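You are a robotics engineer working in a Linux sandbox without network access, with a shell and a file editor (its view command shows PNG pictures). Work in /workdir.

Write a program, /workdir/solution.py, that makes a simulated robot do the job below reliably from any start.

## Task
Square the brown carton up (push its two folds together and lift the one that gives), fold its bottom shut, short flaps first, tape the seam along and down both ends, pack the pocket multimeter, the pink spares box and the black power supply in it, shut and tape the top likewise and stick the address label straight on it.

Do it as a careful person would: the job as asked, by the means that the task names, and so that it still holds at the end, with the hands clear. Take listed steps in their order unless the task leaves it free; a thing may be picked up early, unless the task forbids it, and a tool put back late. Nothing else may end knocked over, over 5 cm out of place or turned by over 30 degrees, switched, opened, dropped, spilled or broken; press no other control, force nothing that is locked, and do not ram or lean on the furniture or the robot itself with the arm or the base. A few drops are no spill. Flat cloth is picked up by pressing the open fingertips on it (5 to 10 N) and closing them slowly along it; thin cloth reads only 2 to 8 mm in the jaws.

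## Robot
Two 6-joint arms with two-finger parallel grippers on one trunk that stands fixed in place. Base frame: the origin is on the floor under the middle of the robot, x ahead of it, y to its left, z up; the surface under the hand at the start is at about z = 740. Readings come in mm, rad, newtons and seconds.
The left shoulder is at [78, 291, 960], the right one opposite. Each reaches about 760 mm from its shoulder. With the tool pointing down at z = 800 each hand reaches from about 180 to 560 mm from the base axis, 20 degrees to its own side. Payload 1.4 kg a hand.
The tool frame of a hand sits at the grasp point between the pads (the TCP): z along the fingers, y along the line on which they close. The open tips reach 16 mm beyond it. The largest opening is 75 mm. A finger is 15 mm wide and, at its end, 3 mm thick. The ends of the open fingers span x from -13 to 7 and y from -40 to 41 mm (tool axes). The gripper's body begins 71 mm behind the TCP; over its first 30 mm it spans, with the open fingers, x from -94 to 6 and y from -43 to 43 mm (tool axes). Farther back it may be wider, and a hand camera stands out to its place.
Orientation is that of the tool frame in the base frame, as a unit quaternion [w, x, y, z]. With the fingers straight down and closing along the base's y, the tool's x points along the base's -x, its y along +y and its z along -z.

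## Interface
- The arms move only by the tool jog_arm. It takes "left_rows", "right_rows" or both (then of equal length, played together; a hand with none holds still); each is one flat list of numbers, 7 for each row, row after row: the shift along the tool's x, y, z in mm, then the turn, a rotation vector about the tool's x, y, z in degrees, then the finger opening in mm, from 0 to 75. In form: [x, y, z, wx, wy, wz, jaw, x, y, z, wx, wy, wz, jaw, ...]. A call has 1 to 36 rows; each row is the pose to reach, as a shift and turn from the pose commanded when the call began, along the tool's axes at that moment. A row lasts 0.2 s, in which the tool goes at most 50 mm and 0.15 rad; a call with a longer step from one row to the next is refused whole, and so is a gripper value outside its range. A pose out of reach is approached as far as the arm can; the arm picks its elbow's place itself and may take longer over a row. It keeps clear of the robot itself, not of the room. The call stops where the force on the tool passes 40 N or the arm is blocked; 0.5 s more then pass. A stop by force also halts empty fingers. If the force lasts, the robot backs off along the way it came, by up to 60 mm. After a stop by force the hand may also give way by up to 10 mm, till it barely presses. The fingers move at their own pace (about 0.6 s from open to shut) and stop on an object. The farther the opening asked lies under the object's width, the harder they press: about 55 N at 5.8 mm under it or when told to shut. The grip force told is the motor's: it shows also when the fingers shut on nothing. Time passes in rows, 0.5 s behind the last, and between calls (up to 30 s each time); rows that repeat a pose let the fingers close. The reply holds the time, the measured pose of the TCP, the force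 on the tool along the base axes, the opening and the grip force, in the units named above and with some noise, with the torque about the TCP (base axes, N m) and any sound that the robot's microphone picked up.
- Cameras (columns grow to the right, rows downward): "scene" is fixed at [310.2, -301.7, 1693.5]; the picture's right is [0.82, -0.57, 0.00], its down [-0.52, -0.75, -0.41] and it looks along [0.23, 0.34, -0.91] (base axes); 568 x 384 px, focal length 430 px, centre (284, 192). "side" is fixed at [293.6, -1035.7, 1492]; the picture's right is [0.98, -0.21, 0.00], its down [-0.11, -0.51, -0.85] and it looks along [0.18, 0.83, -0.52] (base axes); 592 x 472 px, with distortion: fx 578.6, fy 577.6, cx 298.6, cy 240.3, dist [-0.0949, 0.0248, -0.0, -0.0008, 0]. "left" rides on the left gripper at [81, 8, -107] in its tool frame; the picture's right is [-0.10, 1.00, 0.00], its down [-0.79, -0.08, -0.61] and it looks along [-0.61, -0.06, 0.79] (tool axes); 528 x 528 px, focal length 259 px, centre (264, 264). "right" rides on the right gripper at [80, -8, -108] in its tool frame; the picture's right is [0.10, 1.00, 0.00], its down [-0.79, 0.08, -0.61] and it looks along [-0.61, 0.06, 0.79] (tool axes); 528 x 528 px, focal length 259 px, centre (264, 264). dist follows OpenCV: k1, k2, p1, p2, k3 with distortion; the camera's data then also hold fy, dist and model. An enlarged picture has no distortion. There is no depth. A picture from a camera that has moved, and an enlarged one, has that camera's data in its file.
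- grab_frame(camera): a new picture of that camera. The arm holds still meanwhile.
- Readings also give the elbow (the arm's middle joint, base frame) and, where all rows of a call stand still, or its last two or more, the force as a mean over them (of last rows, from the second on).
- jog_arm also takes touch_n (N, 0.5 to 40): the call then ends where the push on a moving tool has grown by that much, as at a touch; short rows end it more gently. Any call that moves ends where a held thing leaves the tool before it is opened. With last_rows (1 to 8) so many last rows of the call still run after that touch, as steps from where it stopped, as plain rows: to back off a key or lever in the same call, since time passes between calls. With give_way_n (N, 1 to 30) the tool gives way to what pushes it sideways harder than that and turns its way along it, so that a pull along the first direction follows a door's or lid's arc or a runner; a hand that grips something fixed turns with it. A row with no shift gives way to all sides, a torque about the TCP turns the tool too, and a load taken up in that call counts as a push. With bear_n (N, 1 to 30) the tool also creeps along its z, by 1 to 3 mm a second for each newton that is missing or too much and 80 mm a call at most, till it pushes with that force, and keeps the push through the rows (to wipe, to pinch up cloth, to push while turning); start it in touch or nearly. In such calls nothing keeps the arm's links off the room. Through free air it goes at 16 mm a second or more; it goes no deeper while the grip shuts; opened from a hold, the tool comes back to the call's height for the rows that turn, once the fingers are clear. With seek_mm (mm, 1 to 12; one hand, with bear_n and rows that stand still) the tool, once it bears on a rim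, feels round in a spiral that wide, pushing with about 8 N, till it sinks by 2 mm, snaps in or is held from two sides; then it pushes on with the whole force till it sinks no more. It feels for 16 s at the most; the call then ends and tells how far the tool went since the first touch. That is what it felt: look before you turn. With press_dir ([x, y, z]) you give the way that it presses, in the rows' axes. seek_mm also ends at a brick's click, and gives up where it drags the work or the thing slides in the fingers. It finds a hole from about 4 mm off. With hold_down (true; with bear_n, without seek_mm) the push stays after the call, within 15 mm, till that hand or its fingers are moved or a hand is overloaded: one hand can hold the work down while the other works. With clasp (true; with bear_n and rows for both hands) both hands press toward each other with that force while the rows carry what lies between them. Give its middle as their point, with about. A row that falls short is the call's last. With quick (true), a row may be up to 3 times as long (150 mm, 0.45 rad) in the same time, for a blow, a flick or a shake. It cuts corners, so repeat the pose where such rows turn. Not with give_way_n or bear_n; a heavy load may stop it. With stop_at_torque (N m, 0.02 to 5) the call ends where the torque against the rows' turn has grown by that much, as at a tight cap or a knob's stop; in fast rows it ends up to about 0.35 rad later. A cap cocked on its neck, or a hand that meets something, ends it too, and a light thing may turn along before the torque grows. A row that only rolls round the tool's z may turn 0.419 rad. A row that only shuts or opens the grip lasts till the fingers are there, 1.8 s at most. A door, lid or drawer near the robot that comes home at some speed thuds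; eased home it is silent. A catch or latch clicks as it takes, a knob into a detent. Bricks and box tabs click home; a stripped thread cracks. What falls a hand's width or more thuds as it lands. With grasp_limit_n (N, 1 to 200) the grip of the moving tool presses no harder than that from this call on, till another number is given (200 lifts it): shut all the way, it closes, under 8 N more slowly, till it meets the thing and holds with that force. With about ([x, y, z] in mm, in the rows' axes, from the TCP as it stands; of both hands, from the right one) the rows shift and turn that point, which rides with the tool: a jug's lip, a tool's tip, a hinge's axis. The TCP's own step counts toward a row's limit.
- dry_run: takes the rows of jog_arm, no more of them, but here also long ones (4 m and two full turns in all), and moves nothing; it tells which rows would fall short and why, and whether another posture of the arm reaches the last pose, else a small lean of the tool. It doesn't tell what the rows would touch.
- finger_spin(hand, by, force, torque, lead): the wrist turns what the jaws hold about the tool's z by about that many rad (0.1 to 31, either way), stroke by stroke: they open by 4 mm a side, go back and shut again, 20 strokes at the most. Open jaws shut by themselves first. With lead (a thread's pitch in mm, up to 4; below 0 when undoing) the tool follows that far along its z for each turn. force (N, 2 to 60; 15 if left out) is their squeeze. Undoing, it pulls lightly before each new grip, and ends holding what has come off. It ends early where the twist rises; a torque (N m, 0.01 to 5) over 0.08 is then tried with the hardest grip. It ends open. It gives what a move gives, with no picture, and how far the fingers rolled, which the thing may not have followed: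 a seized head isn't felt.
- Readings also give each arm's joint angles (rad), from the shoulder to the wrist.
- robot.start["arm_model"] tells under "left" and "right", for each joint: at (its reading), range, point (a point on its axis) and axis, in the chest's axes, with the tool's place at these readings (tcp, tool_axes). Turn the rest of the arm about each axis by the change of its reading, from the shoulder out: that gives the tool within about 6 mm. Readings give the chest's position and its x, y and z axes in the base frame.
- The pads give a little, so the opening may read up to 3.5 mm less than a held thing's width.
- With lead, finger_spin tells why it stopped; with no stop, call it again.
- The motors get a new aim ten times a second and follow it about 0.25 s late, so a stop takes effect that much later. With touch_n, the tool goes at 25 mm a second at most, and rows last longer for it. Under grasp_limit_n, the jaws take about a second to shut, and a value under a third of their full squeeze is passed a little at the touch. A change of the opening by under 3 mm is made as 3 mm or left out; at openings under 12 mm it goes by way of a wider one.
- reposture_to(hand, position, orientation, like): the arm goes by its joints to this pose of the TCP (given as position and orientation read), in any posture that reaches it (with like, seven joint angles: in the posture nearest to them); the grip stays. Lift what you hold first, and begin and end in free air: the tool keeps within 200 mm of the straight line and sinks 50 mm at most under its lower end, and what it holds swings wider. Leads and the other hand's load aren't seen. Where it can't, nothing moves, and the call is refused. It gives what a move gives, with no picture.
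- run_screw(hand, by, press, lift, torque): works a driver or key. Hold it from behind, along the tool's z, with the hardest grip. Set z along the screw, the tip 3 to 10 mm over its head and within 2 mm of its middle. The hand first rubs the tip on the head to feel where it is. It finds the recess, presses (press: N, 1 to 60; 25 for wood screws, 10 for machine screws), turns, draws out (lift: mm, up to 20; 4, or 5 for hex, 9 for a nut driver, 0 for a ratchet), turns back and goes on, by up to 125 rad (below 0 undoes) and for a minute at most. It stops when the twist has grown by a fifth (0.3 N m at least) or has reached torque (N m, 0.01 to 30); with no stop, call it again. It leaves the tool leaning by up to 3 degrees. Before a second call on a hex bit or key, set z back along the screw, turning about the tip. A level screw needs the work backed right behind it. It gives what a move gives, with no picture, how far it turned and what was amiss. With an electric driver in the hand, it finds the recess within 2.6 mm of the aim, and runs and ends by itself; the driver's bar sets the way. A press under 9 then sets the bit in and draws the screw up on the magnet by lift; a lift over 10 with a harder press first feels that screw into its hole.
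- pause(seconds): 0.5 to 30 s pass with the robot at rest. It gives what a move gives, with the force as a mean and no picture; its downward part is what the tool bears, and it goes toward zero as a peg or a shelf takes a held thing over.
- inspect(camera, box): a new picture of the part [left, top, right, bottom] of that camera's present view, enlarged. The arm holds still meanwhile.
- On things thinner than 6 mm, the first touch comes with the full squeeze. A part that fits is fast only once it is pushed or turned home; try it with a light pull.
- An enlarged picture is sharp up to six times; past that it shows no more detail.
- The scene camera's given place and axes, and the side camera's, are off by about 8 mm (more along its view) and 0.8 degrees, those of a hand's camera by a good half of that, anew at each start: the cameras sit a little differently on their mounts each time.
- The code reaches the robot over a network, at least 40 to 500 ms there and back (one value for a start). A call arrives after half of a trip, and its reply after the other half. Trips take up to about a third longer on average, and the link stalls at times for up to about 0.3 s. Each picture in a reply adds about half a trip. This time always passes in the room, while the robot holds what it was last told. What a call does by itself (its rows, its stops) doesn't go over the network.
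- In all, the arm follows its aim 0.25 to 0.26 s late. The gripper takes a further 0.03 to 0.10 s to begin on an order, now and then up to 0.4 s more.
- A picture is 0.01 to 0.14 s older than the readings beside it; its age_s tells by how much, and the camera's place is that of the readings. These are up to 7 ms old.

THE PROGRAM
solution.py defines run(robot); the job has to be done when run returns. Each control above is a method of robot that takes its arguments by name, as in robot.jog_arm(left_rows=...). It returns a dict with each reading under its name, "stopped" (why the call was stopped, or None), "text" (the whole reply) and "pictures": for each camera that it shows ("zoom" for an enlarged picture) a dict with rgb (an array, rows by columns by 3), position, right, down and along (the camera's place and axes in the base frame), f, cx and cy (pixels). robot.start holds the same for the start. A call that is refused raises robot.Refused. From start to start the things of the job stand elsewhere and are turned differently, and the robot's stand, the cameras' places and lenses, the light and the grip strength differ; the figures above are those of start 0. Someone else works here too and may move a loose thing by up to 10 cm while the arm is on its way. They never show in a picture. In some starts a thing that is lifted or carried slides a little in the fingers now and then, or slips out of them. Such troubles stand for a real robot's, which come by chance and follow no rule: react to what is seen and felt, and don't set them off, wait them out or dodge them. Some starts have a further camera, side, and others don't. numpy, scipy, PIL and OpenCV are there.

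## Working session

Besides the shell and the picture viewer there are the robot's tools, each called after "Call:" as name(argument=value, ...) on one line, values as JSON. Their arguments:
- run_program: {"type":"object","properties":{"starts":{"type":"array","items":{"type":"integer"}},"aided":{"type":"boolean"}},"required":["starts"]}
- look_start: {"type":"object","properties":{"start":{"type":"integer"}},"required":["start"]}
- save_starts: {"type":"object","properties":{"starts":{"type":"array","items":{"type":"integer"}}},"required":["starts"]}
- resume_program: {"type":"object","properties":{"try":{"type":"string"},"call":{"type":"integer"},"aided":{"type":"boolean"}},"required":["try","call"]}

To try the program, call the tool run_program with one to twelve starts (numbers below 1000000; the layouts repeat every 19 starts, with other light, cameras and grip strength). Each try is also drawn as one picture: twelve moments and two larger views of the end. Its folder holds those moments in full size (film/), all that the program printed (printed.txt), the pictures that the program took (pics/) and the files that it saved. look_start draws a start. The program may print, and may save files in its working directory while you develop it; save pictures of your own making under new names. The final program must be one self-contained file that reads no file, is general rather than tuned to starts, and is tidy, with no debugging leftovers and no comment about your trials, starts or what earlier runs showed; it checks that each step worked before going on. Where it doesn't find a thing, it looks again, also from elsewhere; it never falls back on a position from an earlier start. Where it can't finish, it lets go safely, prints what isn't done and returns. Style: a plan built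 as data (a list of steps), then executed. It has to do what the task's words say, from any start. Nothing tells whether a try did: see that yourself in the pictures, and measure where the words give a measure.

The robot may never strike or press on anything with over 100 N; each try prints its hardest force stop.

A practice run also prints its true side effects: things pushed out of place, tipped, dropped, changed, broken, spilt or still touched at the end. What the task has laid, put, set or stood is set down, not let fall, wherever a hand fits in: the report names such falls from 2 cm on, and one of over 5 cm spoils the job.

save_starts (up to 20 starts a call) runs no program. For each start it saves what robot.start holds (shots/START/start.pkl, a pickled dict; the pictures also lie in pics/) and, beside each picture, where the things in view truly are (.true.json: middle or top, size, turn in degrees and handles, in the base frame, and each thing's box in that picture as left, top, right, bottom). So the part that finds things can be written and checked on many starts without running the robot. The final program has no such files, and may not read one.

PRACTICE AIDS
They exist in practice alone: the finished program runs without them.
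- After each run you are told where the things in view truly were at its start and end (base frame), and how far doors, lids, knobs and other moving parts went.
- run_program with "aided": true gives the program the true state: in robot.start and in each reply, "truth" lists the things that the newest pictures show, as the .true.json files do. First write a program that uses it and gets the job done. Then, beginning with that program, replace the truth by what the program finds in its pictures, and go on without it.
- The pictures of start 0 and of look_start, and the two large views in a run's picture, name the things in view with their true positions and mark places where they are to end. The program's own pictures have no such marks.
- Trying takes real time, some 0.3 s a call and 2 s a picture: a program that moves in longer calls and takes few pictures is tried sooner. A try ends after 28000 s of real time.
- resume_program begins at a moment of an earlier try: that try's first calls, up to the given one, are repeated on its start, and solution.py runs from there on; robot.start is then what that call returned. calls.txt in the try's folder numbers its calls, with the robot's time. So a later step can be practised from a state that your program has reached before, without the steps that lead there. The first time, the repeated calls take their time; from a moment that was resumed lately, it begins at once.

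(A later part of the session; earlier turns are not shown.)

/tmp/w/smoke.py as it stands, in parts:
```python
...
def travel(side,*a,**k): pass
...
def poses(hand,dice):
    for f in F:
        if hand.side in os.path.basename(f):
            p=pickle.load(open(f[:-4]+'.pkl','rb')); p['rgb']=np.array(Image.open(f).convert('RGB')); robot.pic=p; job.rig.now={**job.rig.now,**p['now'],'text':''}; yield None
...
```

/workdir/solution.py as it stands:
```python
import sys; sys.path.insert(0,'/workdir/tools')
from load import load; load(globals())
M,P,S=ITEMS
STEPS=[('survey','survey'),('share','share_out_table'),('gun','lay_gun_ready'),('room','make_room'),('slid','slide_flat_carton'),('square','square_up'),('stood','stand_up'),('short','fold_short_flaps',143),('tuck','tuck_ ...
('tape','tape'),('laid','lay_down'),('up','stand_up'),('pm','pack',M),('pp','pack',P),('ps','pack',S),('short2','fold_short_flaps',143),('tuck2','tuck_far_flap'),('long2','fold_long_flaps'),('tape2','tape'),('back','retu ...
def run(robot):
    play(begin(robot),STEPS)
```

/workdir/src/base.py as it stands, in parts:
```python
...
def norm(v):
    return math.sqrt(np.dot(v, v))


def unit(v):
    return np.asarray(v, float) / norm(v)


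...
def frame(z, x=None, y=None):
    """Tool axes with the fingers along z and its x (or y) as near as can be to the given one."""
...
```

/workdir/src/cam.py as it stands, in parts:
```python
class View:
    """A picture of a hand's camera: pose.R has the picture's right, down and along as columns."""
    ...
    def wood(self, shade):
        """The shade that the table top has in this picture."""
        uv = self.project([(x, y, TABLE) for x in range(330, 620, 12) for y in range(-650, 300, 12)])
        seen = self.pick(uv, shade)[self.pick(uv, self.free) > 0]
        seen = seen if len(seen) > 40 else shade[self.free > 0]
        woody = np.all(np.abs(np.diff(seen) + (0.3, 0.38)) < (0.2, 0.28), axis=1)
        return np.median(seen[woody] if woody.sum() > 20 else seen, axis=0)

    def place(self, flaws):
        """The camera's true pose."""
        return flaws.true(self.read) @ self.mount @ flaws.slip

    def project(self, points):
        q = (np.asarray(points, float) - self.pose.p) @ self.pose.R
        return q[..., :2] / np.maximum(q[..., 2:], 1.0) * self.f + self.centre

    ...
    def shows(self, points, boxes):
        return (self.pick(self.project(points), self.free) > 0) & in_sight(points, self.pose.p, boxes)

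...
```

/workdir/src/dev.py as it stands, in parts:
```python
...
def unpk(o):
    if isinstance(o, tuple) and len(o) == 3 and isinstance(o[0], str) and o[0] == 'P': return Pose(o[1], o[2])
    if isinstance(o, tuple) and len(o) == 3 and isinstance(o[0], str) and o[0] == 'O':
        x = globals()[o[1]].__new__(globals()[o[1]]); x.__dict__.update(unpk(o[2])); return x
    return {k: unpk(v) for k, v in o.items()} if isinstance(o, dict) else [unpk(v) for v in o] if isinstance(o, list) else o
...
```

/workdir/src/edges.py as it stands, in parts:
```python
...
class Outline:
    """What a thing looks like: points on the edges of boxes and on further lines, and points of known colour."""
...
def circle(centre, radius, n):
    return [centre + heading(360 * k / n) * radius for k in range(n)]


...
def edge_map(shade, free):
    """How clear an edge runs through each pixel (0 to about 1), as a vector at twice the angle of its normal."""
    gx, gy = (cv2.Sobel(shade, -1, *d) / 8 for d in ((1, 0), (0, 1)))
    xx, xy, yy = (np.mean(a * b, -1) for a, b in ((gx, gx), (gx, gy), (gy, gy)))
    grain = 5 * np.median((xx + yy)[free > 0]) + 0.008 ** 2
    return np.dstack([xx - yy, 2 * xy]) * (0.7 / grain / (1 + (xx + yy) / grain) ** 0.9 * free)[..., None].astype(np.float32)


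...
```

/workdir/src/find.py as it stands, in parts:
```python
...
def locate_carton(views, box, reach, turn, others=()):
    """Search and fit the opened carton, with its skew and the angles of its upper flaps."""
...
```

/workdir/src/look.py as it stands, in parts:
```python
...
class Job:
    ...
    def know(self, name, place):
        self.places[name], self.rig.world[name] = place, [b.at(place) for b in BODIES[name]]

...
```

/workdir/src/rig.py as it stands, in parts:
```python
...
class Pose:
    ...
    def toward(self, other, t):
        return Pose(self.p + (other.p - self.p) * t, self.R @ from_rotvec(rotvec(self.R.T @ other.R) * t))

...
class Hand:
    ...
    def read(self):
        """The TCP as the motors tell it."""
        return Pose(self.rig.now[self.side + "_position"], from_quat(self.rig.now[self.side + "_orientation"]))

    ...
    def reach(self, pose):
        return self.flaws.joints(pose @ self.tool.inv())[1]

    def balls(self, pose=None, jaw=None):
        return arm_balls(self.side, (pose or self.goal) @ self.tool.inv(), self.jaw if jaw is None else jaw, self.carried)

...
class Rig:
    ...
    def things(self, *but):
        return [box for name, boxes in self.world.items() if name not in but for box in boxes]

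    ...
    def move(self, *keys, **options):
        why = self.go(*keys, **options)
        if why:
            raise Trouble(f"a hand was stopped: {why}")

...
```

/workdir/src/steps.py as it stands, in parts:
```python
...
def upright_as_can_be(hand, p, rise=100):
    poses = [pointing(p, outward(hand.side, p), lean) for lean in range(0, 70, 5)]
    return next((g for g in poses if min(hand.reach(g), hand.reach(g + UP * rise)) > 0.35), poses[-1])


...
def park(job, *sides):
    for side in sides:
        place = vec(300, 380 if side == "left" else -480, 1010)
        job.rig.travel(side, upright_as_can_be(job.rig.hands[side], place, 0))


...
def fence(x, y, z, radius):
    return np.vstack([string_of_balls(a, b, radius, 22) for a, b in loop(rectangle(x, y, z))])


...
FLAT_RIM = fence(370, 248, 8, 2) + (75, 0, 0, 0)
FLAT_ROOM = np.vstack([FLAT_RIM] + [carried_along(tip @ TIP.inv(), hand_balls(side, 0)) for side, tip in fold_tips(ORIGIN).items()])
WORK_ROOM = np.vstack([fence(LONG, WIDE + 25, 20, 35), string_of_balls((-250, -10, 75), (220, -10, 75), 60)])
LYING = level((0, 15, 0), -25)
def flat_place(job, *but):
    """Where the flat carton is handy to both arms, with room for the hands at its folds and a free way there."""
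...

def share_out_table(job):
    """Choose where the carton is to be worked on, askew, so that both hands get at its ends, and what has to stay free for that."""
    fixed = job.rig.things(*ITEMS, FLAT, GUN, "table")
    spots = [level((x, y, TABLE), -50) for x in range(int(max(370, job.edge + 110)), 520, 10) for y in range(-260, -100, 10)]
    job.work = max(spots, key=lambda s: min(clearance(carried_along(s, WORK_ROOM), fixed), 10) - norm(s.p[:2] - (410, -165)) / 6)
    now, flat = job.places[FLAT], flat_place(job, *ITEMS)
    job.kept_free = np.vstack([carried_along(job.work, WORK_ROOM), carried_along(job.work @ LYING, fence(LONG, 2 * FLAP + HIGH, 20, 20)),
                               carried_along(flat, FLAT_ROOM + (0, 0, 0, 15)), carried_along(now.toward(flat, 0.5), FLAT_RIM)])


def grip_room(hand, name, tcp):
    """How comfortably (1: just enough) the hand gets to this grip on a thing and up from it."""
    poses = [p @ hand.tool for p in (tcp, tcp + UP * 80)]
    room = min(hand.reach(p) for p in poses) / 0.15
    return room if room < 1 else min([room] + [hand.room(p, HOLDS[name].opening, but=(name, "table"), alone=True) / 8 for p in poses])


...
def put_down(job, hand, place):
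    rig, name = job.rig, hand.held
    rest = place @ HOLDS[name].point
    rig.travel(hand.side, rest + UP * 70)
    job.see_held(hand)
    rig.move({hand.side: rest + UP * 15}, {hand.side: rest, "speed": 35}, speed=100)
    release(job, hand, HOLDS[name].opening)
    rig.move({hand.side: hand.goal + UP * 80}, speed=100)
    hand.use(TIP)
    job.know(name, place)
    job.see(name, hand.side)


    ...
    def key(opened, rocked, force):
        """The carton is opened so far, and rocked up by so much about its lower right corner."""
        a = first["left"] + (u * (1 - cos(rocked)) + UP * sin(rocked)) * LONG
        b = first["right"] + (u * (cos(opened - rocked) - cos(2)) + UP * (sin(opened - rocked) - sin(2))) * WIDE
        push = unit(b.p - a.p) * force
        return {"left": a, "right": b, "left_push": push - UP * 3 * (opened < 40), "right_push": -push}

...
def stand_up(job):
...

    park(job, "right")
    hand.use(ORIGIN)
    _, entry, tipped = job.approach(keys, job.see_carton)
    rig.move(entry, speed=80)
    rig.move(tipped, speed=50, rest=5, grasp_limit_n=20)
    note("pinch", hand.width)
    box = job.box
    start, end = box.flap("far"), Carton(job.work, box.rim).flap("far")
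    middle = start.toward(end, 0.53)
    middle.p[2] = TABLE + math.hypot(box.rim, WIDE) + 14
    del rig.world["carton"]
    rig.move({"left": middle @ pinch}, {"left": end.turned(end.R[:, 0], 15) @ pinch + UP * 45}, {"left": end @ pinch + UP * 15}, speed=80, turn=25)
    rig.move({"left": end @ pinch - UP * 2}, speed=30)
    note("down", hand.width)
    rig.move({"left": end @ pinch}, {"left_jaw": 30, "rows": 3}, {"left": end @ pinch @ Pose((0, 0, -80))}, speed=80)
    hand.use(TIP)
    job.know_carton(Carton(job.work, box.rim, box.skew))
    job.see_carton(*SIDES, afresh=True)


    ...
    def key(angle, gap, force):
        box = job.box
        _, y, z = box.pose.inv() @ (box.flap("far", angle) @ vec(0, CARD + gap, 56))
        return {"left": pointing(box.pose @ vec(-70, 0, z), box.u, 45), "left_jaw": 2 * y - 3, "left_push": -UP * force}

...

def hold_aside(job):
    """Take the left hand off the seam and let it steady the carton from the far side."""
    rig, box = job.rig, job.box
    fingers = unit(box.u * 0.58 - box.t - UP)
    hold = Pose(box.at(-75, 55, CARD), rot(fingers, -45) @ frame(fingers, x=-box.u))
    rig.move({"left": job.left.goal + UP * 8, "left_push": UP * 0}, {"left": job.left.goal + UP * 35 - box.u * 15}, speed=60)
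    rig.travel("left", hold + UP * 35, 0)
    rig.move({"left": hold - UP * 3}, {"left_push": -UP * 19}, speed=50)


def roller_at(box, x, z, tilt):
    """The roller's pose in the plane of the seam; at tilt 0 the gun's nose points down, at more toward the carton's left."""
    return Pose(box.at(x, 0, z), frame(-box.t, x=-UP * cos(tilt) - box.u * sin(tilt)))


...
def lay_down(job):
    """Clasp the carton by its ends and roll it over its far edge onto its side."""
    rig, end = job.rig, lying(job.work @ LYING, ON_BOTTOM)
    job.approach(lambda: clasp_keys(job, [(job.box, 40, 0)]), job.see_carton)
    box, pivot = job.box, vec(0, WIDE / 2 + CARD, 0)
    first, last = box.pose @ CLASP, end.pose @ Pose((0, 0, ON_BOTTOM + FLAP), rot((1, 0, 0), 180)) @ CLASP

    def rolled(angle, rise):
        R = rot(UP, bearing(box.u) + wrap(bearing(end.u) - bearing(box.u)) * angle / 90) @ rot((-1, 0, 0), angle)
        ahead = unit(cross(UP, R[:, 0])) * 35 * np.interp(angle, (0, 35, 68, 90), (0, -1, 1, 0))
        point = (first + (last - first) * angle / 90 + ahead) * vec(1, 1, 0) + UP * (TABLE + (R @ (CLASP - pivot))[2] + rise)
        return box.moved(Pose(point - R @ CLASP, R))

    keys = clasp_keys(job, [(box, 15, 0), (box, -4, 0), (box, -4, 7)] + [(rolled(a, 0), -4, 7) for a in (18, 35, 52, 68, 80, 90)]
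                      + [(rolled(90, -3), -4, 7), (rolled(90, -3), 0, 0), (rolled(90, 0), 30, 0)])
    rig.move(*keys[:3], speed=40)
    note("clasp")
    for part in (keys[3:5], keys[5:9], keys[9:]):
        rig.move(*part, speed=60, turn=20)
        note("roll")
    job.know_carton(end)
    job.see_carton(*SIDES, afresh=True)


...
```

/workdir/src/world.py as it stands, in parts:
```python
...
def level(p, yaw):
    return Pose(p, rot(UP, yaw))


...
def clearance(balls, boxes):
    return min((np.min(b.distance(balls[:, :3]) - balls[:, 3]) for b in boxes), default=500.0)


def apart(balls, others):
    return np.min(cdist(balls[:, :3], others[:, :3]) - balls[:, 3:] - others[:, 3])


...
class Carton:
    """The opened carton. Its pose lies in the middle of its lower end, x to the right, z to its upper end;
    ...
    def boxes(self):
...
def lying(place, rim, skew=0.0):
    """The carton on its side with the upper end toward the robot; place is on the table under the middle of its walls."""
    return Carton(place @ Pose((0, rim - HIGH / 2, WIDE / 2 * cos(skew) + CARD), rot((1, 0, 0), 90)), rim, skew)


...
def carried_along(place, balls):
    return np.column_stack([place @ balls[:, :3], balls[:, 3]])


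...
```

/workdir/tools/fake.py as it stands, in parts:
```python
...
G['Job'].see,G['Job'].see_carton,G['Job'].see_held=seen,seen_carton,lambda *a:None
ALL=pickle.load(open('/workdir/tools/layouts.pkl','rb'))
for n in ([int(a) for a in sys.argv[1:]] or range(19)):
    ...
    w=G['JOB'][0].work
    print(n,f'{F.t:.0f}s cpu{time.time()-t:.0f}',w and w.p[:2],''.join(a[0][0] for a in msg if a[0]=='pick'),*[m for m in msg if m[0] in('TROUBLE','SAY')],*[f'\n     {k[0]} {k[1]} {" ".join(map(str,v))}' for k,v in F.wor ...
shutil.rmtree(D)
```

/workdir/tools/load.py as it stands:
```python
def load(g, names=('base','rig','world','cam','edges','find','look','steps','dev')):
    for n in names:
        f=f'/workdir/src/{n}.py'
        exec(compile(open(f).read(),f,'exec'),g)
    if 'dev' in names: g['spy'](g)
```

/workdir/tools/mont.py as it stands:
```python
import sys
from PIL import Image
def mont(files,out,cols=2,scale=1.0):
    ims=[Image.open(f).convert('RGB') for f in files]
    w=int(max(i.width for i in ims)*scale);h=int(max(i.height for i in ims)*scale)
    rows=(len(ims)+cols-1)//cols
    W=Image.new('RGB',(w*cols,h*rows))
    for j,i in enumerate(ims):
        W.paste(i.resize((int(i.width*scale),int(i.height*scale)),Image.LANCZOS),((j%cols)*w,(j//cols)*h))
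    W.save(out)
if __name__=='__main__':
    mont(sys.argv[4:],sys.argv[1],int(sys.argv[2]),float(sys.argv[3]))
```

```bash
cd /workdir; python3 - <<'E'
import re
p='src/steps.py'; s=open(p).read()
old=s[s.index('def share_out_table'):s.index('def grip_room')]
new='''def share_out_table(job):
    """Choose where the carton is to be worked on, askew, so that both hands get at its ends, and what has to stay free for that.
    On its bottom it is lower, and has to be turned farther for the hand with the gun to keep clear of the robot's stand."""
    fixed = job.rig.things(*ITEMS, FLAT, GUN, "table")
    spots = [level((x, y, TABLE), -50) for x in range(int(max(405, job.edge + 110)), 520, 10) for y in range(-260, -100, 10)]
    first = max(spots, key=lambda s: min(clearance(carried_along(s, WORK_ROOM), fixed), 10) - norm(s.p[:2] - (415, -165)) / 6)
    x = max(first.p[0], 425)
    job.work = {ON_FLAPS: first, ON_BOTTOM: level((x, first.p[1], TABLE), min(-50, (x - 465) / 4 - 50))}
    now, flat = job.places[FLAT], flat_place(job, *ITEMS)
    job.kept_free = np.vstack([*(carried_along(place, WORK_ROOM) for place in job.work.values()),
                               carried_along(first @ LYING, fence(LONG, 2 * FLAP + HIGH, 20, 20)),
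                               carried_along(flat, FLAT_ROOM + (0, 0, 0, 15)), carried_along(now.toward(flat, 0.5), FLAT_RIM)])


'''
s=s.replace(old,new)
s=s.replace('Carton(job.work, box.rim)','Carton(job.work[box.rim], box.rim)').replace('Carton(job.work, box.rim, box.skew)','Carton(job.work[box.rim], box.rim, box.skew)')
s=s.replace('lying(job.work @ LYING, ON_BOTTOM)','lying(job.work[ON_FLAPS] @ LYING, ON_BOTTOM)')
old=s[s.index('def hold_aside'):s.index('def roller_at')]
new='''def hold_aside(job, passing):
    """Take the left hand off the seam and let it steady the carton from the far side, clear of the roller's passing poses."""
    rig, box, hand = job.rig, job.box, job.left
    swept, others = np.vstack([job.right.balls(pose) for pose in passing]), rig.things("carton", "table")
    holds = [Pose(box.at(x, 57, CARD), rot(fingers, roll) @ frame(fingers, x=-box.u)) for x in (-80, -55) for roll in (-45, -20, 10)
             for fingers in (unit(box.u * a - box.t * b - UP) for a in (0.6, 0.9, 1.2) for b in (0.7, 1.0))]
    hold = max(holds, key=lambda pose: min(hand.reach(pose) / 0.25, apart(hand.balls(pose, 0), swept) / 15,
                                           clearance(hand.balls(pose, 0), others) / 12))
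    rig.move({"left": hand.goal + UP * 8, "left_push": UP * 0}, {"left": hand.goal + UP * 35 - box.u * 15}, speed=60)
    rig.travel("left", hold + UP * 35, 0)
    rig.move({"left": hold - UP * 3}, {"left_push": -UP * 19}, speed=50)


'''
s=s.replace(old,new)
s=s.replace('    hold_aside(job)\n','    hold_aside(job, [key(*k)["right"] for k in ((15, top, -10), (-45, top, -28), (-90, top, -50), (-wall, top, -58), (-wall, leg, -58))])\n')
s=s.replace('''    rig, name = job.rig, hand.held
    rest = place @ HOLDS[name].point
''','''    rig, name = job.rig, hand.held
    rest = place @ HOLDS[name].point
    park(job, "right" if hand is job.left else "left")
''')
s=s.replace('''        place = vec(300, 380 if side == "left" else -480, 1010)
        job.rig.travel(side, upright_as_can_be(job.rig.hands[side], place, 0))
''','''        hand, place = job.rig.hands[side], vec(300, 380 if side == "left" else -480, 1010)
        if norm(hand.goal.p - place) > 5:
            job.rig.travel(side, upright_as_can_be(hand, place, 0))
''')
open(p,'w').write(s)
E
sed -i 's/w and w.p\[:2\]/w and w[G["ON_FLAPS"]].p[:2]/' tools/fake.py
(python3 tools/fake.py 0 7 > /tmp/w/f1.txt 2>&1 & python3 tools/fake.py 16 10 > /tmp/w/f2.txt 2>&1; wait); cat /tmp/w/f1.txt /tmp/w/f2.txt
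```

```text
0 996s cpu33 [ 410. -170.] 
7 513s cpu20 [ 410. -170.]  ('TROUBLE', 'pm', Trouble('the pocket multimeter is out of reach'))
16 1049s cpu34 [ 415. -170.] 
10 1042s cpu30 [ 415. -170.] 
```

```bash
cd /workdir; mkdir -p /tmp/w/snap && nohup python3 tools/fake.py 1 2 3 4 5 6 8 9 11 12 13 14 15 17 18 > /tmp/w/f1.txt 2>&1 &
```

```text
(no output)
```

Call:
run_program(starts=[0,10,16], aided=true)

```text
start 0: the program ran to its end; ended at 601 s after 220 calls; force stops 0; side effects: none; picture: runs/050_start0/film.png
truly, at the start (base frame, mm): pocket multimeter middle [516.0, 271.0, 754.0], turned -132.0 degrees; brown carton inside top [474.0, -66.0, 818.0], turned -89.0 degrees; pink spares box middle [389.0, 198.0, 754.0], turned 136.0 degrees; black power supply middle [501.0, 120.0, 755.0], turned 1.0 degrees; address label middle [629.0, 182.0, 815.0], turned -87.0 degrees; brown carton front bottom flap middle [430.0, -67.0, 742.0], turned to 0.0 degrees (shut 90.0, open 0.0); brown carton left bottom flap middle [433.0, -32.0, 748.0], turned to 0.0 degrees (shut 90.0, open 0.0); brown carton back bottom flap middle [432.0, -217.0, 751.0], turned to 0.0 degrees (shut 90.0, open 0.0); brown carton right bottom flap middle [436.0, -252.0, 744.0], turned to -0.0 degrees (shut 90.0, open 0.0); brown carton left wall middle [516.0, -31.0, 748.0], turned to 2.0 degrees (shut 90.0, open 0.0); brown carton back wall middle [518.0, -216.0, 751.0], turned to 178.0 degrees (shut 90.0, open 0.0); brown carton right wall middle [519.0, -251.0, 744.0], turned to 2.0 degrees (shut 90.0, open 0.0); brown carton left top flap middle [598.0, -29.0, 748.0], turned to 0.0 degrees (shut 90.0, open 0.0); brown carton front top flap middle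 [602.0, -65.0, 742.0], turned to 0.0 degrees (shut 90.0, open 0.0); brown carton back top flap middle [605.0, -214.0, 751.0], turned to 0.0 degrees (shut 90.0, open 0.0); brown carton right top flap middle [601.0, -250.0, 744.0], turned to -0.0 degrees (shut 90.0, open 0.0)
truly, at the end (base frame, mm): brown carton middle [375.0, -212.0, 864.0], turned -44.0 degrees; pocket multimeter middle [516.0, 271.0, 754.0], turned -132.0 degrees; brown carton inside top [427.0, -156.0, 906.0], turned -44.0 degrees; pink spares box middle [389.0, 198.0, 754.0], turned 136.0 degrees; black power supply middle [501.0, 120.0, 755.0], turned 1.0 degrees; address label middle [629.0, 182.0, 815.0], turned -87.0 degrees; brown carton left wall middle [349.0, -81.0, 864.0], turned to 87.4 degrees (shut 90.0, open 0.0); brown carton left top flap middle [349.0, -81.0, 782.0], turned to 0.0 degrees (shut 90.0, open 0.0); brown carton left bottom flap middle [375.0, -109.0, 908.0], turned to 91.0 degrees (shut 90.0, open 0.0); brown carton front bottom flap middle [401.0, -184.0, 912.0], turned to 90.3 degrees (shut 90.0, open 0.0); brown carton front top flap middle [375.0, -211.0, 778.0], turned to 0.9 degrees (shut 90.0, open 0.0); brown carton back bottom flap middle [459.0, -133.0, 912.0], turned to 90.3 degrees (shut 90.0, open 0.0); brown carton right bottom flap middle [484.0, -208.0, 908.0], turned to 90.1 degrees (shut 90.0, open 0.0); brown carton back wall middle [485.0, -105.0, 864.0], turned to 92.6 degrees (shut 90.0, open 0.0); brown carton back top flap middle [485.0, -105.0, 778.0], turned to 0.8 degrees (shut 90.0, open 0.0); brown carton right wall middle [511.0, -235.0, 864.0], turned to 87.4 degrees (shut 90.0, open 0.0)
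truly, parts that move: brown carton front bottom flap turns from 90 (shut) to 0 (open) degrees: 0 at the start, -4 to 90.4 on the way, 90.3 at the end; brown carton left bottom flap turns from 90 (shut) to 0 (open) degrees: 0 at the start, 0 to 150.4 on the way, 91 at the end; brown carton back bottom flap turns from 90 (shut) to 0 (open) degrees: 0 at the start, -2.1 to 90.4 on the way, 90.3 at the end; brown carton right bottom flap turns from 90 (shut) to 0 (open) degrees: -0 at the start, -0 to 143 on the way, 90.1 at the end; brown carton left wall turns from 90 (shut) to 0 (open) degrees: 2 at the start, 2 to 135 on the way, 87.4 at the end; brown carton back wall turns from 90 (shut) to 0 (open) degrees: 178 at the start, 45 to 178 on the way, 92.6 at the end; brown carton right wall turns from 90 (shut) to 0 (open) degrees: 2 at the start, 2 to 135 on the way, 87.4 at the end; brown carton left top flap turns from 90 (shut) to 0 (open) degrees: 0 at the start, 0 to 0 on the way, 0 at the end

start 10: the program ran to its end; ended at 438 s after 170 calls; force stops 0; side effects: none; picture: runs/050_start10/film.png
truly, at the start (base frame, mm): brown carton middle [430.0, -145.0, 742.0], turned -79.0 degrees; pocket multimeter middle [382.0, 202.0, 754.0], turned -12.0 degrees; brown carton inside top [389.0, -154.0, 818.0], turned -79.0 degrees; pink spares box middle [331.0, 70.0, 754.0], turned -5.0 degrees; black power supply middle [424.0, 75.0, 755.0], turned 140.0 degrees; address label middle [557.0, 225.0, 815.0], turned -106.0 degrees; brown carton left bottom flap middle [343.0, -127.0, 748.0], turned to 0.0 degrees (shut 90.0, open 0.0); brown carton front bottom flap middle [346.0, -162.0, 742.0], turned to 0.0 degrees (shut 90.0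, open 0.0); brown carton left wall middle [423.0, -111.0, 748.0], turned to 2.0 degrees (shut 90.0, open 0.0); brown carton left top flap middle [504.0, -95.0, 748.0], turned to 0.0 degrees (shut 90.0, open 0.0); brown carton front top flap middle [515.0, -129.0, 742.0], turned to 0.0 degrees (shut 90.0, open 0.0); brown carton back bottom flap middle [374.0, -309.0, 751.0], turned to 0.0 degrees (shut 90.0, open 0.0); brown carton back wall middle [459.0, -293.0, 751.0], turned to 178.0 degrees (shut 90.0, open 0.0); label feeder middle [582.0, 218.0, 777.0], turned -106.0 degrees; brown carton right bottom flap middle [385.0, -343.0, 744.0], turned to -0.0 degrees (shut 90.0, open 0.0); brown carton right wall middle [466.0, -327.0, 744.0], turned to 2.0 degrees (shut 90.0, open 0.0)
truly, at the end (base frame, mm): brown carton middle [348.0, -216.0, 864.0], turned -51.0 degrees; pocket multimeter middle [382.0, 202.0, 754.0], turned -12.0 degrees; brown carton inside top [407.0, -168.0, 906.0], turned -51.0 degrees; pink spares box middle [303.0, 251.0, 754.0], turned -10.0 degrees; black power supply middle [479.0, 99.0, 755.0], turned -170.0 degrees; address label middle [557.0, 225.0, 815.0], turned -106.0 degrees; brown carton left bottom flap middle [361.0, -112.0, 907.0], turned to 91.5 degrees (shut 90.0, open 0.0); brown carton front bottom flap middle [348.0, -216.0, 950.0], turned to 0.1 degrees (shut 90.0, open 0.0); brown carton left wall middle [338.0, -82.0, 864.0], turned to 88.5 degrees (shut 90.0, open 0.0); brown carton back bottom flap middle [469.0, -122.0, 950.0], turned to 0.6 degrees (shut 90.0, open 0.0); brown carton back wall middle [469.0, -122.0, 864.0], turned to 91.5 degrees (shut 90.0, open 0.0); brown carton right bottom flap middle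 [456.0, -225.0, 911.0], turned to 85.8 degrees (shut 90.0, open 0.0); brown carton left top flap middle [338.0, -82.0, 782.0], turned to -0.0 degrees (shut 90.0, open 0.0); brown carton back top flap middle [469.0, -122.0, 778.0], turned to 0.3 degrees (shut 90.0, open 0.0); brown carton front top flap middle [348.0, -216.0, 778.0], turned to 0.3 degrees (shut 90.0, open 0.0); brown carton right wall middle [479.0, -255.0, 864.0], turned to 88.5 degrees (shut 90.0, open 0.0)
truly, parts that move: brown carton left bottom flap turns from 90 (shut) to 0 (open) degrees: 0 at the start, 0 to 150.8 on the way, 91.5 at the end; brown carton front bottom flap turns from 90 (shut) to 0 (open) degrees: 0 at the start, 0 to 0.1 on the way, 0.1 at the end; brown carton left wall turns from 90 (shut) to 0 (open) degrees: 2 at the start, 2 to 135 on the way, 88.5 at the end; brown carton left top flap turns from 90 (shut) to 0 (open) degrees: 0 at the start, 0 to 0 on the way, -0 at the end; brown carton front top flap turns from 90 (shut) to 0 (open) degrees: 0 at the start, 0 to 0.6 on the way, 0.3 at the end; brown carton back bottom flap turns from 90 (shut) to 0 (open) degrees: 0 at the start, -1.7 to 0.7 on the way, 0.6 at the end; brown carton back wall turns from 90 (shut) to 0 (open) degrees: 178 at the start, 45 to 178 on the way, 91.5 at the end; brown carton right bottom flap turns from 90 (shut) to 0 (open) degrees: -0 at the start, -0 to 141.8 on the way, 85.8 at the end

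start 16: the program ran to its end; ended at 746 s after 271 calls; force stops 0; side effects: none; picture: runs/050_start16/film.png
truly, at the start (base frame, mm): pocket multimeter middle [457.0, 198.0, 754.0], turned -113.0 degrees; brown carton inside top [332.0, -247.0, 818.0], turned -73.0 degrees; pink spares box middle [360.0, 77.0, 754.0], turned 102.0 degrees; black power supply middle [459.0, 17.0, 755.0], turned 12.0 degrees; address label middle [602.0, 72.0, 815.0], turned -71.0 degrees; brown carton left wall middle [362.0, -201.0, 748.0], turned to 2.0 degrees (shut 90.0, open 0.0); brown carton left bottom flap middle [283.0, -226.0, 748.0], turned to 0.0 degrees (shut 90.0, open 0.0); brown carton left top flap middle [441.0, -177.0, 748.0], turned to 0.0 degrees (shut 90.0, open 0.0); brown carton front bottom flap middle [290.0, -260.0, 742.0], turned to 0.0 degrees (shut 90.0, open 0.0); brown carton front top flap middle [455.0, -210.0, 742.0], turned to 0.0 degrees (shut 90.0, open 0.0); brown carton back wall middle [416.0, -378.0, 751.0], turned to 178.0 degrees (shut 90.0, open 0.0); brown carton back bottom flap middle [334.0, -404.0, 751.0], turned to 0.0 degrees (shut 90.0, open 0.0); brown carton back top flap middle [499.0, -353.0, 751.0], turned to 0.0 degrees (shut 90.0, open 0.0); carton leaflet middle [702.0, -235.0, 873.0], turned -85.0 degrees; label feeder middle [627.0, 81.0, 777.0], turned -71.0 degrees
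truly, at the end (base frame, mm): brown carton middle [474.0, -156.0, 790.0], turned -96.0 degrees; pocket multimeter middle [457.0, 198.0, 754.0], turned -113.0 degrees; brown carton inside top [398.0, -148.0, 748.0], turned -96.0 degrees; pink spares box middle [330.0, 150.0, 754.0], turned 110.0 degrees; black power supply middle [456.0, 100.0, 755.0], turned 30.0 degrees; address label middle [602.0, 72.0, 815.0], turned -71.0 degrees; brown carton left top flap middle [409.0, -40.0, 872.0], turned to 0.2 degrees (shut 90.0, open 0.0); brown carton back top flap middle [320.0, -147.0, 876.0], turned to -1.4 degrees (shut 90.0, open 0.0); brown carton left wall middle [409.0, -40.0, 790.0], turned to 87.4 degrees (shut 90.0, open 0.0); brown carton back wall middle [321.0, -147.0, 790.0], turned to 92.6 degrees (shut 90.0, open 0.0); brown carton front top flap middle [474.0, -156.0, 876.0], turned to 0.9 degrees (shut 90.0, open 0.0); brown carton left bottom flap middle [407.0, -78.0, 746.0], turned to 90.0 degrees (shut 90.0, open 0.0); brown carton back bottom flap middle [359.0, -151.0, 742.0], turned to 90.3 degrees (shut 90.0, open 0.0); brown carton right top flap middle [387.0, -262.0, 872.0], turned to 0.4 degrees (shut 90.0, open 0.0); brown carton front bottom flap middle [436.0, -152.0, 742.0], turned to 90.3 degrees (shut 90.0, open 0.0); brown carton right wall middle [386.0, -263.0, 790.0], turned to 87.4 degrees (shut 90.0, open 0.0)
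truly, parts that move: brown carton left wall turns from 90 (shut) to 0 (open) degrees: 2 at the start, 2 to 135 on the way, 87.4 at the end; brown carton left bottom flap turns from 90 (shut) to 0 (open) degrees: 0 at the start, 0 to 151.6 on the way, 90 at the end; brown carton left top flap turns from 90 (shut) to 0 (open) degrees: 0 at the start, -3.2 to 5.5 on the way, 0.2 at the end; brown carton front bottom flap turns from 90 (shut) to 0 (open) degrees: 0 at the start, -4 to 90.4 on the way, 90.3 at the end; brown carton front top flap turns from 90 (shut) to 0 (open) degrees: 0 at the start, -2.5 to 2.6 on the way, 0.9 at the end; brown carton back wall turns from 90 (shut) to 0 (open) degrees: 178 at the start, 45 to 178 on the way, 92.6 at the end; brown carton back bottom flap turns from 90 (shut) to 0 (open) degrees: 0 at the start, -2.4 to 90.4 on the way, 90.3 at the end; brown carton back top flap turns from 90 (shut) to 0 (open) degrees: 0 at the start, -9.1 to 5 on the way, -1.4 at the end
```

```bash
cd /workdir; for s in 0 16; do echo == $s; sed -n '/MARK tuck /,$p' runs/050_start$s/log.txt | sed -E 's/ (lB|rB|fB|kB|lw)=[0-9-]+//g' | cut -c1-150; done; echo == 10; sed -n '/MARK stood /,$p' runs/050_start10/log.txt | cut -c1-170; cat /tmp/w/f1.txt | cut -c1-150
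```

```text
== 0
MARK tuck call 153 t=412
   see box p52 e0.54 d0.1  moved [2.  0.6] err [-1.4 -1. ] -0.1 skew 3/2 [94 89 -1 32] 2s
fold  lm-10,1,-9 F2,1,5 rm9,0,1 F-4,-2,0 kt=4 C 371 -213 864 -45 90
fold  lm-9,7,-6 F-2,8,23 rm10,-1,1 F-1,-2,2 kt=1 ft=1 C 372 -213 864 -43 90
fold  lm-10,5,-5 F-1,9,22 rm8,3,1 F-5,-4,6 ft=2 C 371 -214 864 -43 90
fold  lm-6,9,-5 F-3,8,20 rm8,8,8 F0,-6,20 kt=4 ft=-2 C 375 -210 864 -43 90
   see box p54 e0.59 d0.1  moved [13.8  6.5] err [-1.8 -1.5] -0.6 skew 3/3 [93 89 46 53] kt=2 2s
MARK long call 169 t=458
   see gun p56 e0.69 c0.44 d0.1  moved [9.2 0.1] err [-3.  -2.2] 0.8
took tape gun 21.8  lm2,1,0 F1,0,0 rm0,0,0 F2,-2,1 kt=2 C 374 -213 864 -43 90
   see box p58 e0.47 d0.3  moved [3.6 0.2] err [-5.4 -1.5] -0.8 skew 3/3 [55 89 46 52] kt=2 1s
tape [133.7  -0.5 -53.7]  lm-6,7,-7 F-3,2,22 rm0,0,0 F3,-2,-4 kt=1 C 374 -211 864 -44 90
tape [127.5  -0.  -53.8]  lm-6,7,-8 F-3,3,21 rm4,-4,0 F7,-6,-4 kt=1 C 374 -211 864 -44 90
tape [127.4  -1.6 -17.9] rip lm-6,7,-8 F-3,3,22 rm3,-5,-4 F4,-3,-6 kt=1 C 374 -211 864 -44 90
tape [126.8  -2.3  -9.7] rip lm-6,7,-8 F-3,3,22 rm2,-5,-4 F4,-4,-5 kt=1 C 374 -211 864 -44 90
tape [126.6  -2.3  -3.8]  lm-6,7,-8 F-3,3,22 rm2,-5,-3 F2,-3,-5 kt=1 C 374 -211 864 -44 90
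tape [126.5  -2.2   0.4]  lm-6,7,-8 F-3,3,22 rm2,-5,-4 F2,-4,-6 kt=1 C 374 -211 864 -44 90
tape [124.9  -1.9   6.9] rip lm-6,7,-8 F-4,3,22 rm1,-4,-2 F5,-4,-3 kt=1 C 374 -211 864 -44 90
tape [ 73.2 -10.3  24.4]  lm-6,7,-7 F-3,3,21 rm-42,26,10 F2,-1,-2 kt=1 C 374 -211 864 -44 90
tape [ 56.4 -11.3  17.3]  lm-6,7,-7 F-2,3,22 rm-39,22,2 F4,-2,6 kt=1 C 374 -211 864 -44 90
tape [ 1.8  0.9 16.5] snap, rip, rip lm-6,7,-7 F-3,3,21 rm-9,10,1 F2,0,9 kt=1 C 374 -211 864 -44 90
tape [-93.7   1.6  13.9] rip, rip, rip, rip lm-4,-1,0 F0,0,23 rm-2,4,-2 F1,-1,4 kt=1 C 374 -211 864 -44 90
tape [-102.     1.    13.1] rip lm-4,-1,0 F0,-1,23 rm-2,3,-2 F0,0,4 kt=1 C 374 -211 864 -44 90
tape [-108.8    1.5   13.1]  lm-4,-1,0 F0,0,23 rm-2,4,-2 F1,-2,2 kt=1 C 374 -211 864 -44 90
tape [-135.6    1.3  -11.7]  lm-4,-1,0 F0,0,22 rm-16,17,-27 F-1,0,-3 kt=1 C 374 -211 864 -44 90
tape [-123.9    0.2   -6.7] rip lm-4,-1,0 F0,1,24 rm0,0,1 F-6,5,-2 kt=1 C 375 -212 864 -44 90
tape [-124.1    0.7  -52. ] rip lm-4,-1,0 F0,0,23 rm0,1,2 F-4,5,-2 kt=1 C 375 -212 864 -44 90
tape [-207.3    3.2  -54.5]  lm-4,-1,0 F-1,1,22 rm1,4,3 F2,2,-4 kt=1 C 374 -212 864 -44 90
   see gun p61 e0.65 c0.44 d0.1  moved [3.1 0.4] err [-2.5 -1.7] 0.2
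   see box p62 e0.47 d0.1  moved [3.8 0. ] err [-1.7 -2.3] 0.2 skew 2/3 [ 90 107  87  87] kt=1 ft=1 2s
MARK tape call 218 t=590
   !! call 219 None ["left hand out of reach, approached as far as the arm can: row 30 (row 30: the arm would meet the robot's body; short by 4.0 mm a
TROUBLE laid a hand was stopped: out of reach
MARK trouble call 220 t=601
== 16
MARK tuck call 179 t=481
   see box p60 e0.52 d0.1  moved [1.9 0.2] err [ 0.2 -1.7] 0.6 skew 2/2 [95 57 -2 33] 2s
fold  lm-11,2,-10 F2,1,5 rm9,0,1 F-4,-4,-2 kt=3 C 359 -215 864 -45 90
fold  lm-9,7,-5 F-2,9,24 rm9,0,1 F-3,-3,-1 kt=1 ft=2 C 359 -216 864 -44 90
fold  lm-10,6,-5 F0,8,22 rm7,2,2 F-4,-2,7 ft=3 C 358 -217 864 -44 90
fold  lm7,10,-4 F-1,6,15 rm7,9,10 F3,-9,25 kt=5 ft=-2 C 363 -212 864 -44 90
   see box p62 e0.60 d0.1  moved [13.4  6.7] err [-1.1 -0.9] 0.3 skew 3/3 [93 89 42 55] kt=1 ft=1 2s
MARK long call 195 t=532
   see gun p64 e0.78 c0.22 d0.2 UNSURE moved [0.9 0.5] err [ 1.4 -3.3] 0.3
   see gun p65 e0.79 c0.68 d0.2  moved [0.5 0.9] err [ 2.1 -2.3] 0.7
took tape gun 21.8  lm0,0,-1 F1,0,0 rm0,-2,-1 F-2,2,0 kt=1 ft=1 C 359 -215 864 -44 90
   see box p67 e0.54 d0.2  moved [2.7 0.1] err [-3.7 -0.3] 0.5 skew 3/3 [92 88 41 53] kt=1 ft=1 1s
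tape [134.1   0.  -52.2]  lm-6,7,-7 F-3,2,22 rm0,0,2 F3,-2,-3 kt=1 ft=1 C 360 -211 864 -44 90
tape [125.2  -0.7 -53.9]  lm-6,7,-7 F-3,3,22 rm2,-3,0 F5,-5,-2 kt=1 ft=1 C 360 -211 864 -44 90
tape [124.6  -1.3 -17.8] rip lm-6,7,-7 F-3,2,21 rm1,-3,-4 F4,-4,-5 kt=1 ft=1 C 360 -211 864 -44 90
tape [124.6  -1.   -9.4] rip lm-6,7,-7 F-3,2,21 rm2,-3,-3 F5,-5,-6 kt=1 ft=1 C 360 -211 864 -44 90
tape [124.6  -1.2  -4.6]  lm-6,7,-7 F-2,4,21 rm1,-3,-4 F4,-4,-6 kt=1 ft=1 C 360 -211 864 -44 90
tape [122.   -0.9   3.2] rip lm-6,7,-7 F-3,3,21 rm0,-1,-1 F4,-4,-3 kt=1 ft=1 C 360 -211 864 -44 90
tape [71.3 -9.3 19.6]  lm-6,7,-7 F-3,2,22 rm-43,28,11 F2,-1,-2 kt=1 ft=1 C 360 -211 864 -44 90
tape [ 59.3 -12.2  13.9]  lm-6,7,-8 F-2,3,22 rm-38,19,-2 F2,-1,4 kt=1 ft=1 C 360 -211 864 -44 90
tape [-1.1 -1.8 12.2] snap, rip, rip lm-6,7,-8 F-2,2,21 rm-13,10,-3 F1,-1,8 kt=1 ft=1 C 360 -211 864 -44 90
tape [-96.1  -0.5  10.4] rip, rip, rip, rip, rip lm-2,-1,-1 F0,-1,21 rm-5,4,-5 F1,-1,3 kt=1 C 360 -211 864 -44 90
tape [-105.1    1.7    9.9]  lm-2,-1,-1 F0,-1,23 rm-4,6,-6 F0,2,5 kt=1 C 360 -211 864 -44 90
tape [-111.2    1.4   10.1]  lm-2,-1,-1 F1,0,21 rm-4,5,-5 F1,-3,1 kt=1 C 360 -211 864 -44 90
tape [-135.3    1.2  -11.5]  lm-3,-1,0 F1,-2,23 rm-16,17,-27 F0,-4,-6 kt=1 C 359 -211 864 -44 90
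tape [-125.     1.2   -6.9] rip lm-2,-1,0 F1,-2,23 rm0,2,1 F-5,4,-2 kt=1 C 359 -211 864 -44 90
tape [-124.8    2.9  -52.2] rip lm-2,-1,0 F1,-1,22 rm1,3,2 F-4,5,-2 kt=1 C 359 -211 864 -44 90
tape [-206.     3.3  -55.1]  lm-3,-1,0 F1,-1,23 rm2,3,3 F0,0,-4 C 359 -211 864 -44 90
   see gun p70 e0.78 c0.23 d0.1 UNSURE moved [7.5 3.4] err [-0.6 -2.3] 1.0
   see gun p71 e0.68 c0.86 d0.2  moved [7.5 3.2] err [-1.  -2.6] 0.9
   see box p72 e0.51 d0.1  moved [1.  0.7] err [-1.2 -1.3] -0.3 skew 1/2 [ 92 108  92  92] kt=1 ft=1 2s
MARK tape call 246 t=674
   see box p74 e0.49 d0.4  moved [1.4 0.2] err [-2.7 -1.4] -0.1 skew 3/2 [ 92 108  92  92] kt=1 ft=1 2s
clasp  lm-4,4,-7 F-11,11,0 rm7,-5,-2 F9,-8,0 kt=1 ft=1 C 357 -218 864 -41 90
roll  lm-5,3,-9 F-6,6,-1 rm8,-6,-4 F9,-9,-1 kt=1 ft=1 C 341 -209 931 -52 127
roll  lm5,1,1 F-3,9,3 rm-1,-4,-2 F4,-10,-1 kt=-9 ft=1 lt=6 C 518 -142 796 -81 87
roll  lm-1,0,-1 F2,-2,0 rm0,-1,1 F0,0,0 kt=-3 ft=1 lt=-3 C 481 -147 790 -95 89
   see box p76 e0.15 d0.2 UNSURE moved [23.  20.5] err [-2.7 -1.5] 0.4 skew 2/3 [ 3 -4  0  5] kt=-1 ft=1 1s
   see box p78 e0.04 d0.5 UNSURE moved [10.6  3.5] err [-2.  25.4] 24.4 skew 3/3 [ 0  2 -1  0] kt=-1 ft=1 1s
   see box p80 e0.31 d0.5  moved [307.4  74. ] err [-233.8  -67.5] -85.0 skew 0/3 [ 2 -7 -2 -7] kt=-1 ft=1 1s
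MARK laid call 268 t=735
   !! call 270 None ['left hand out of reach, approached as far as the arm can: row 23 (row 23: joint 4 at its end (1 is at the shoulder); short by 3.
TROUBLE up a hand was stopped: out of reach
MARK trouble call 271 t=746
== 10
MARK stood call 152 t=385
   see box p53 e0.63 d0.1  moved [1.9 0.4] err [ 0.4 -0.1] -0.2 skew 0/1 [-2 -1  0  0] kB=1 lw=89 1s
fold  lm-1,1,0 F-2,2,3 rm-1,-3,-1 F1,-3,1 kB=1 lB=26 lw=88 rB=25 C 346 -215 864 -51 90
fold  lm-3,1,-2 F-4,3,2 rm2,-5,-1 F0,-2,2 kB=1 lB=62 lw=88 rB=59 C 346 -215 864 -51 90
fold  lm-4,4,-3 F0,-1,4 rm3,-4,0 F1,-1,4 kB=1 lB=106 lw=88 rB=102 C 346 -215 864 -51 90
fold  lm-6,6,-4 F0,1,1 rm3,-1,-1 F1,2,2 kB=1 lB=149 lw=88 rB=142 C 346 -215 864 -51 90
   see box p55 e0.48 d0.1  moved [3.1 1.5] err [ 1.3 -2.3] -0.7 skew 0/2 [17 87 -1  1] lB=92 lw=88 rB=86 2s
TROUBLE short a short flap still stands up
MARK trouble call 170 t=436
1 1013s cpu28 [ 415. -170.] 
2 663s cpu27 [ 420. -170.]  ('TROUBLE', 'ps', Trouble('the black power supply is out of reach'))
3 551s cpu18 [ 415. -170.]  ('TROUBLE', 'pm', Trouble('the pocket multimeter is out of reach'))
4 1059s cpu31 [ 405. -170.]  
     stand_up:279 l hits stand -8 (157, -113, 899, 15) 
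     stand_up:280 l hits stand 0 (165, -113, 905, 15)
5 1073s cpu53 [ 415. -170.] 
6 1015s cpu61 [ 405. -170.] 
8 992s cpu35 [ 415. -170.] 
9 1023s cpu30 [ 415. -170.]  
     pick_up:102 l hits address label -3 (432, 94, 827, 14) 
     put_down:119 l hits address label 2 (426, 81, 826, 14) 
     release:111 l hits address label 3 (436, 99, 821, 2)
11 531s cpu25 [ 405. -220.]  ('TROUBLE', 'pm', Trouble('the pocket multimeter is out of reach')) 
     fold_short_flaps:327 arms 2 
     fold_long_flaps:367 arms -1
12 1048s cpu33 [ 445. -170.] 
13 1023s cpu30 [ 430. -170.] 
14 6s cpu1 [ 416. -170.]  ('TROUBLE', 'gun', Trouble('the tape gun is out of reach'))
15 685s cpu25 [ 455. -170.]  ('TROUBLE', 'ps', Trouble('the black power supply is out of reach'))
17 1035s cpu33 [ 415. -170.] 
18 1059s cpu30 [ 405. -160.] 
```

```bash
cd /workdir; ls runs/050_start0 | tr '\n' ' ' | cut -c1-300; python3 tools/mont.py v/a.png 3 1.0 runs/050_start0/p062_left.png runs/050_start0/p063_right.png runs/050_start16/p073_right.png; grep -n "219\|220" runs/050_start0/calls.txt | cut -c1-200; grep -h "!!" runs/050_start0/log.txt runs/050_start16/log.txt
```

```text
calls.txt film film.png log.txt mark_gun.pkl mark_long.pkl mark_room.pkl mark_share.pkl mark_short.pkl mark_slid.pkl mark_square.pkl mark_stood.pkl mark_survey.pkl mark_tape.pkl mark_trouble.pkl mark_tuck.pkl p001_left.pkl p001_left.png p002_left.pkl p002_left.png p003_left.pkl p003_left.png p004_le
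87:87 219.7 s jog_arm
88:88 219.8 s grab_frame
89:89 220.2 s grab_frame
219:219 601.2 s jog_arm
220:220 601.3 s grab_frame
   !! call 219 None ["left hand out of reach, approached as far as the arm can: row 30 (row 30: the arm would meet the robot's body; short by 4.0 mm and 0.017 rad)"]
   !! call 270 None ['left hand out of reach, approached as far as the arm can: row 23 (row 23: joint 4 at its end (1 is at the shoulder); short by 3.0 mm and 0.087 rad)']
```

View /workdir/v/a.png

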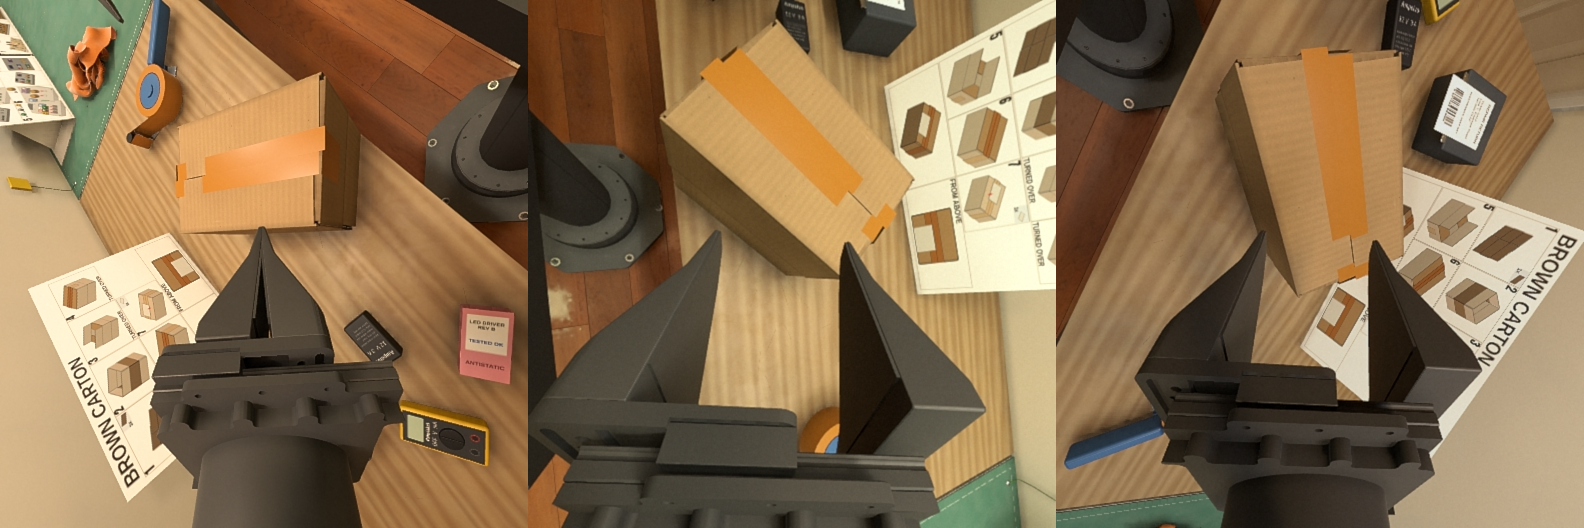

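```bash
cd /workdir; cat > tools/lab.py <<'E'
# offline helpers: exec(open('/workdir/tools/lab.py').read())
import sys,glob; sys.path.insert(0,'/workdir/tools')
from load import load; import os; os.makedirs('/tmp/w',exist_ok=True); os.chdir('/tmp/w'); load(globals())
ALL=pickle.load(open('/workdir/tools/layouts.pkl','rb'))
EDGES=[300,154,310,180,150,194,150,300,290,150,230,156,335,320,296,345,220,290,196]
class R0:
    start=pickle.load(open('/workdir/shots/0/start.pkl','rb'))
def newjob(n=None):
    job=Job(Rig(R0)); JOB[0]=job
    if n is not None:
        for k,p in unpk(ALL[n]).items(): job.know(FLAT if k=='carton' else k,p)
        job.edge=EDGES[n]; job.gun_home=job.places[GUN]
    return job
def lv(run,n):
    f=glob.glob(f'/workdir/runs/{run}/p{n:03d}_*.png')[0]; d=pickle.load(open(f[:-3]+'pkl','rb'))
    v=View.__new__(View); v.__dict__.update(unpk(d['view'])); v.rgb=np.array(Image.open(f).convert('RGB')); v.free=np.unpackbits(d['free'])[:528*528].reshape(528,528)
    shade=np.log(cv2.GaussianBlur(v.rgb.astype(np.float32),(0,0),0.8)+8); v.shade,v.edges=shade-v.wood(shade),edge_map(shade,v.free); v.n=n
    v.d={k:unpk(x) for k,x in d.items() if k not in('view','free')}; v.others=[b for k,bs in v.d['world'].items() if k not in('carton','table') for b in bs]; return v
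def draw(v,*outlines,crop=None,k=1,others=()):
    im=cv2.resize(v.rgb,None,fx=k,fy=k,interpolation=cv2.INTER_CUBIC)
    for o,c in zip(outlines,[(255,0,0),(0,255,0),(0,200,255)]):
        for u in v.project(o.points[v.shows(o.points,[*o.boxes,*others])]): cv2.circle(im,tuple(int(x) for x in (u+.5)*k),1,c,-1)
    if crop is not None:
        c=np.clip(v.project(crop[0]),crop[1],528-crop[1]).astype(int)*k; r=crop[1]*k; im=im[c[1]-r:c[1]+r,c[0]-r:c[0]+r]
    return im
def tile(ims,cols=4,out='/workdir/v/a.png'):
    h,w=max(i.shape[0] for i in ims),max(i.shape[1] for i in ims); W=np.zeros((h*((len(ims)+cols-1)//cols),w*cols,3),np.uint8)
    for j,i in enumerate(ims): W[j//cols*h:j//cols*h+i.shape[0],j%cols*w:j%cols*w+i.shape[1]]=i
    Image.fromarray(W).save(out)
E
cat > /tmp/w/a.py <<'E'
exec(open('/workdir/tools/lab.py').read())
ims=[]
for run,n in (('050_start10',55),('050_start16',76),('050_start16',78)):
    V=[lv(run,n),lv(run,n+1)]; s=locate_carton(V,V[0].d['box'],120,30,V[0].others); print(s.edges,s.found.folded)
    ims+=[draw(v,Outline(s.found.boxes(),step=6),crop=(s.found.place.p+UP*100,190)) for v in V]
tile(ims,4)
E
python3 /tmp/w/a.py
```

```text
0.47577422637307115 {'left': np.float64(16.523244487284504), 'right': np.float64(87.4600306581906), 'near': np.float64(-1.2098924386546452), 'far': np.float64(0.7170853368705985)}
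0.15360445744919088 {'left': np.float64(3.4300353881068273), 'right': np.float64(-3.9157825695294273), 'near': np.float64(0.08166698726050388), 'far': np.float64(4.880296253733876)}
0.19807846624481562 {'left': np.float64(0.5523296618525981), 'right': np.float64(2.6886743463983565), 'near': np.float64(-5.4440935768646055), 'far': np.float64(1.1748137826048994)}
```

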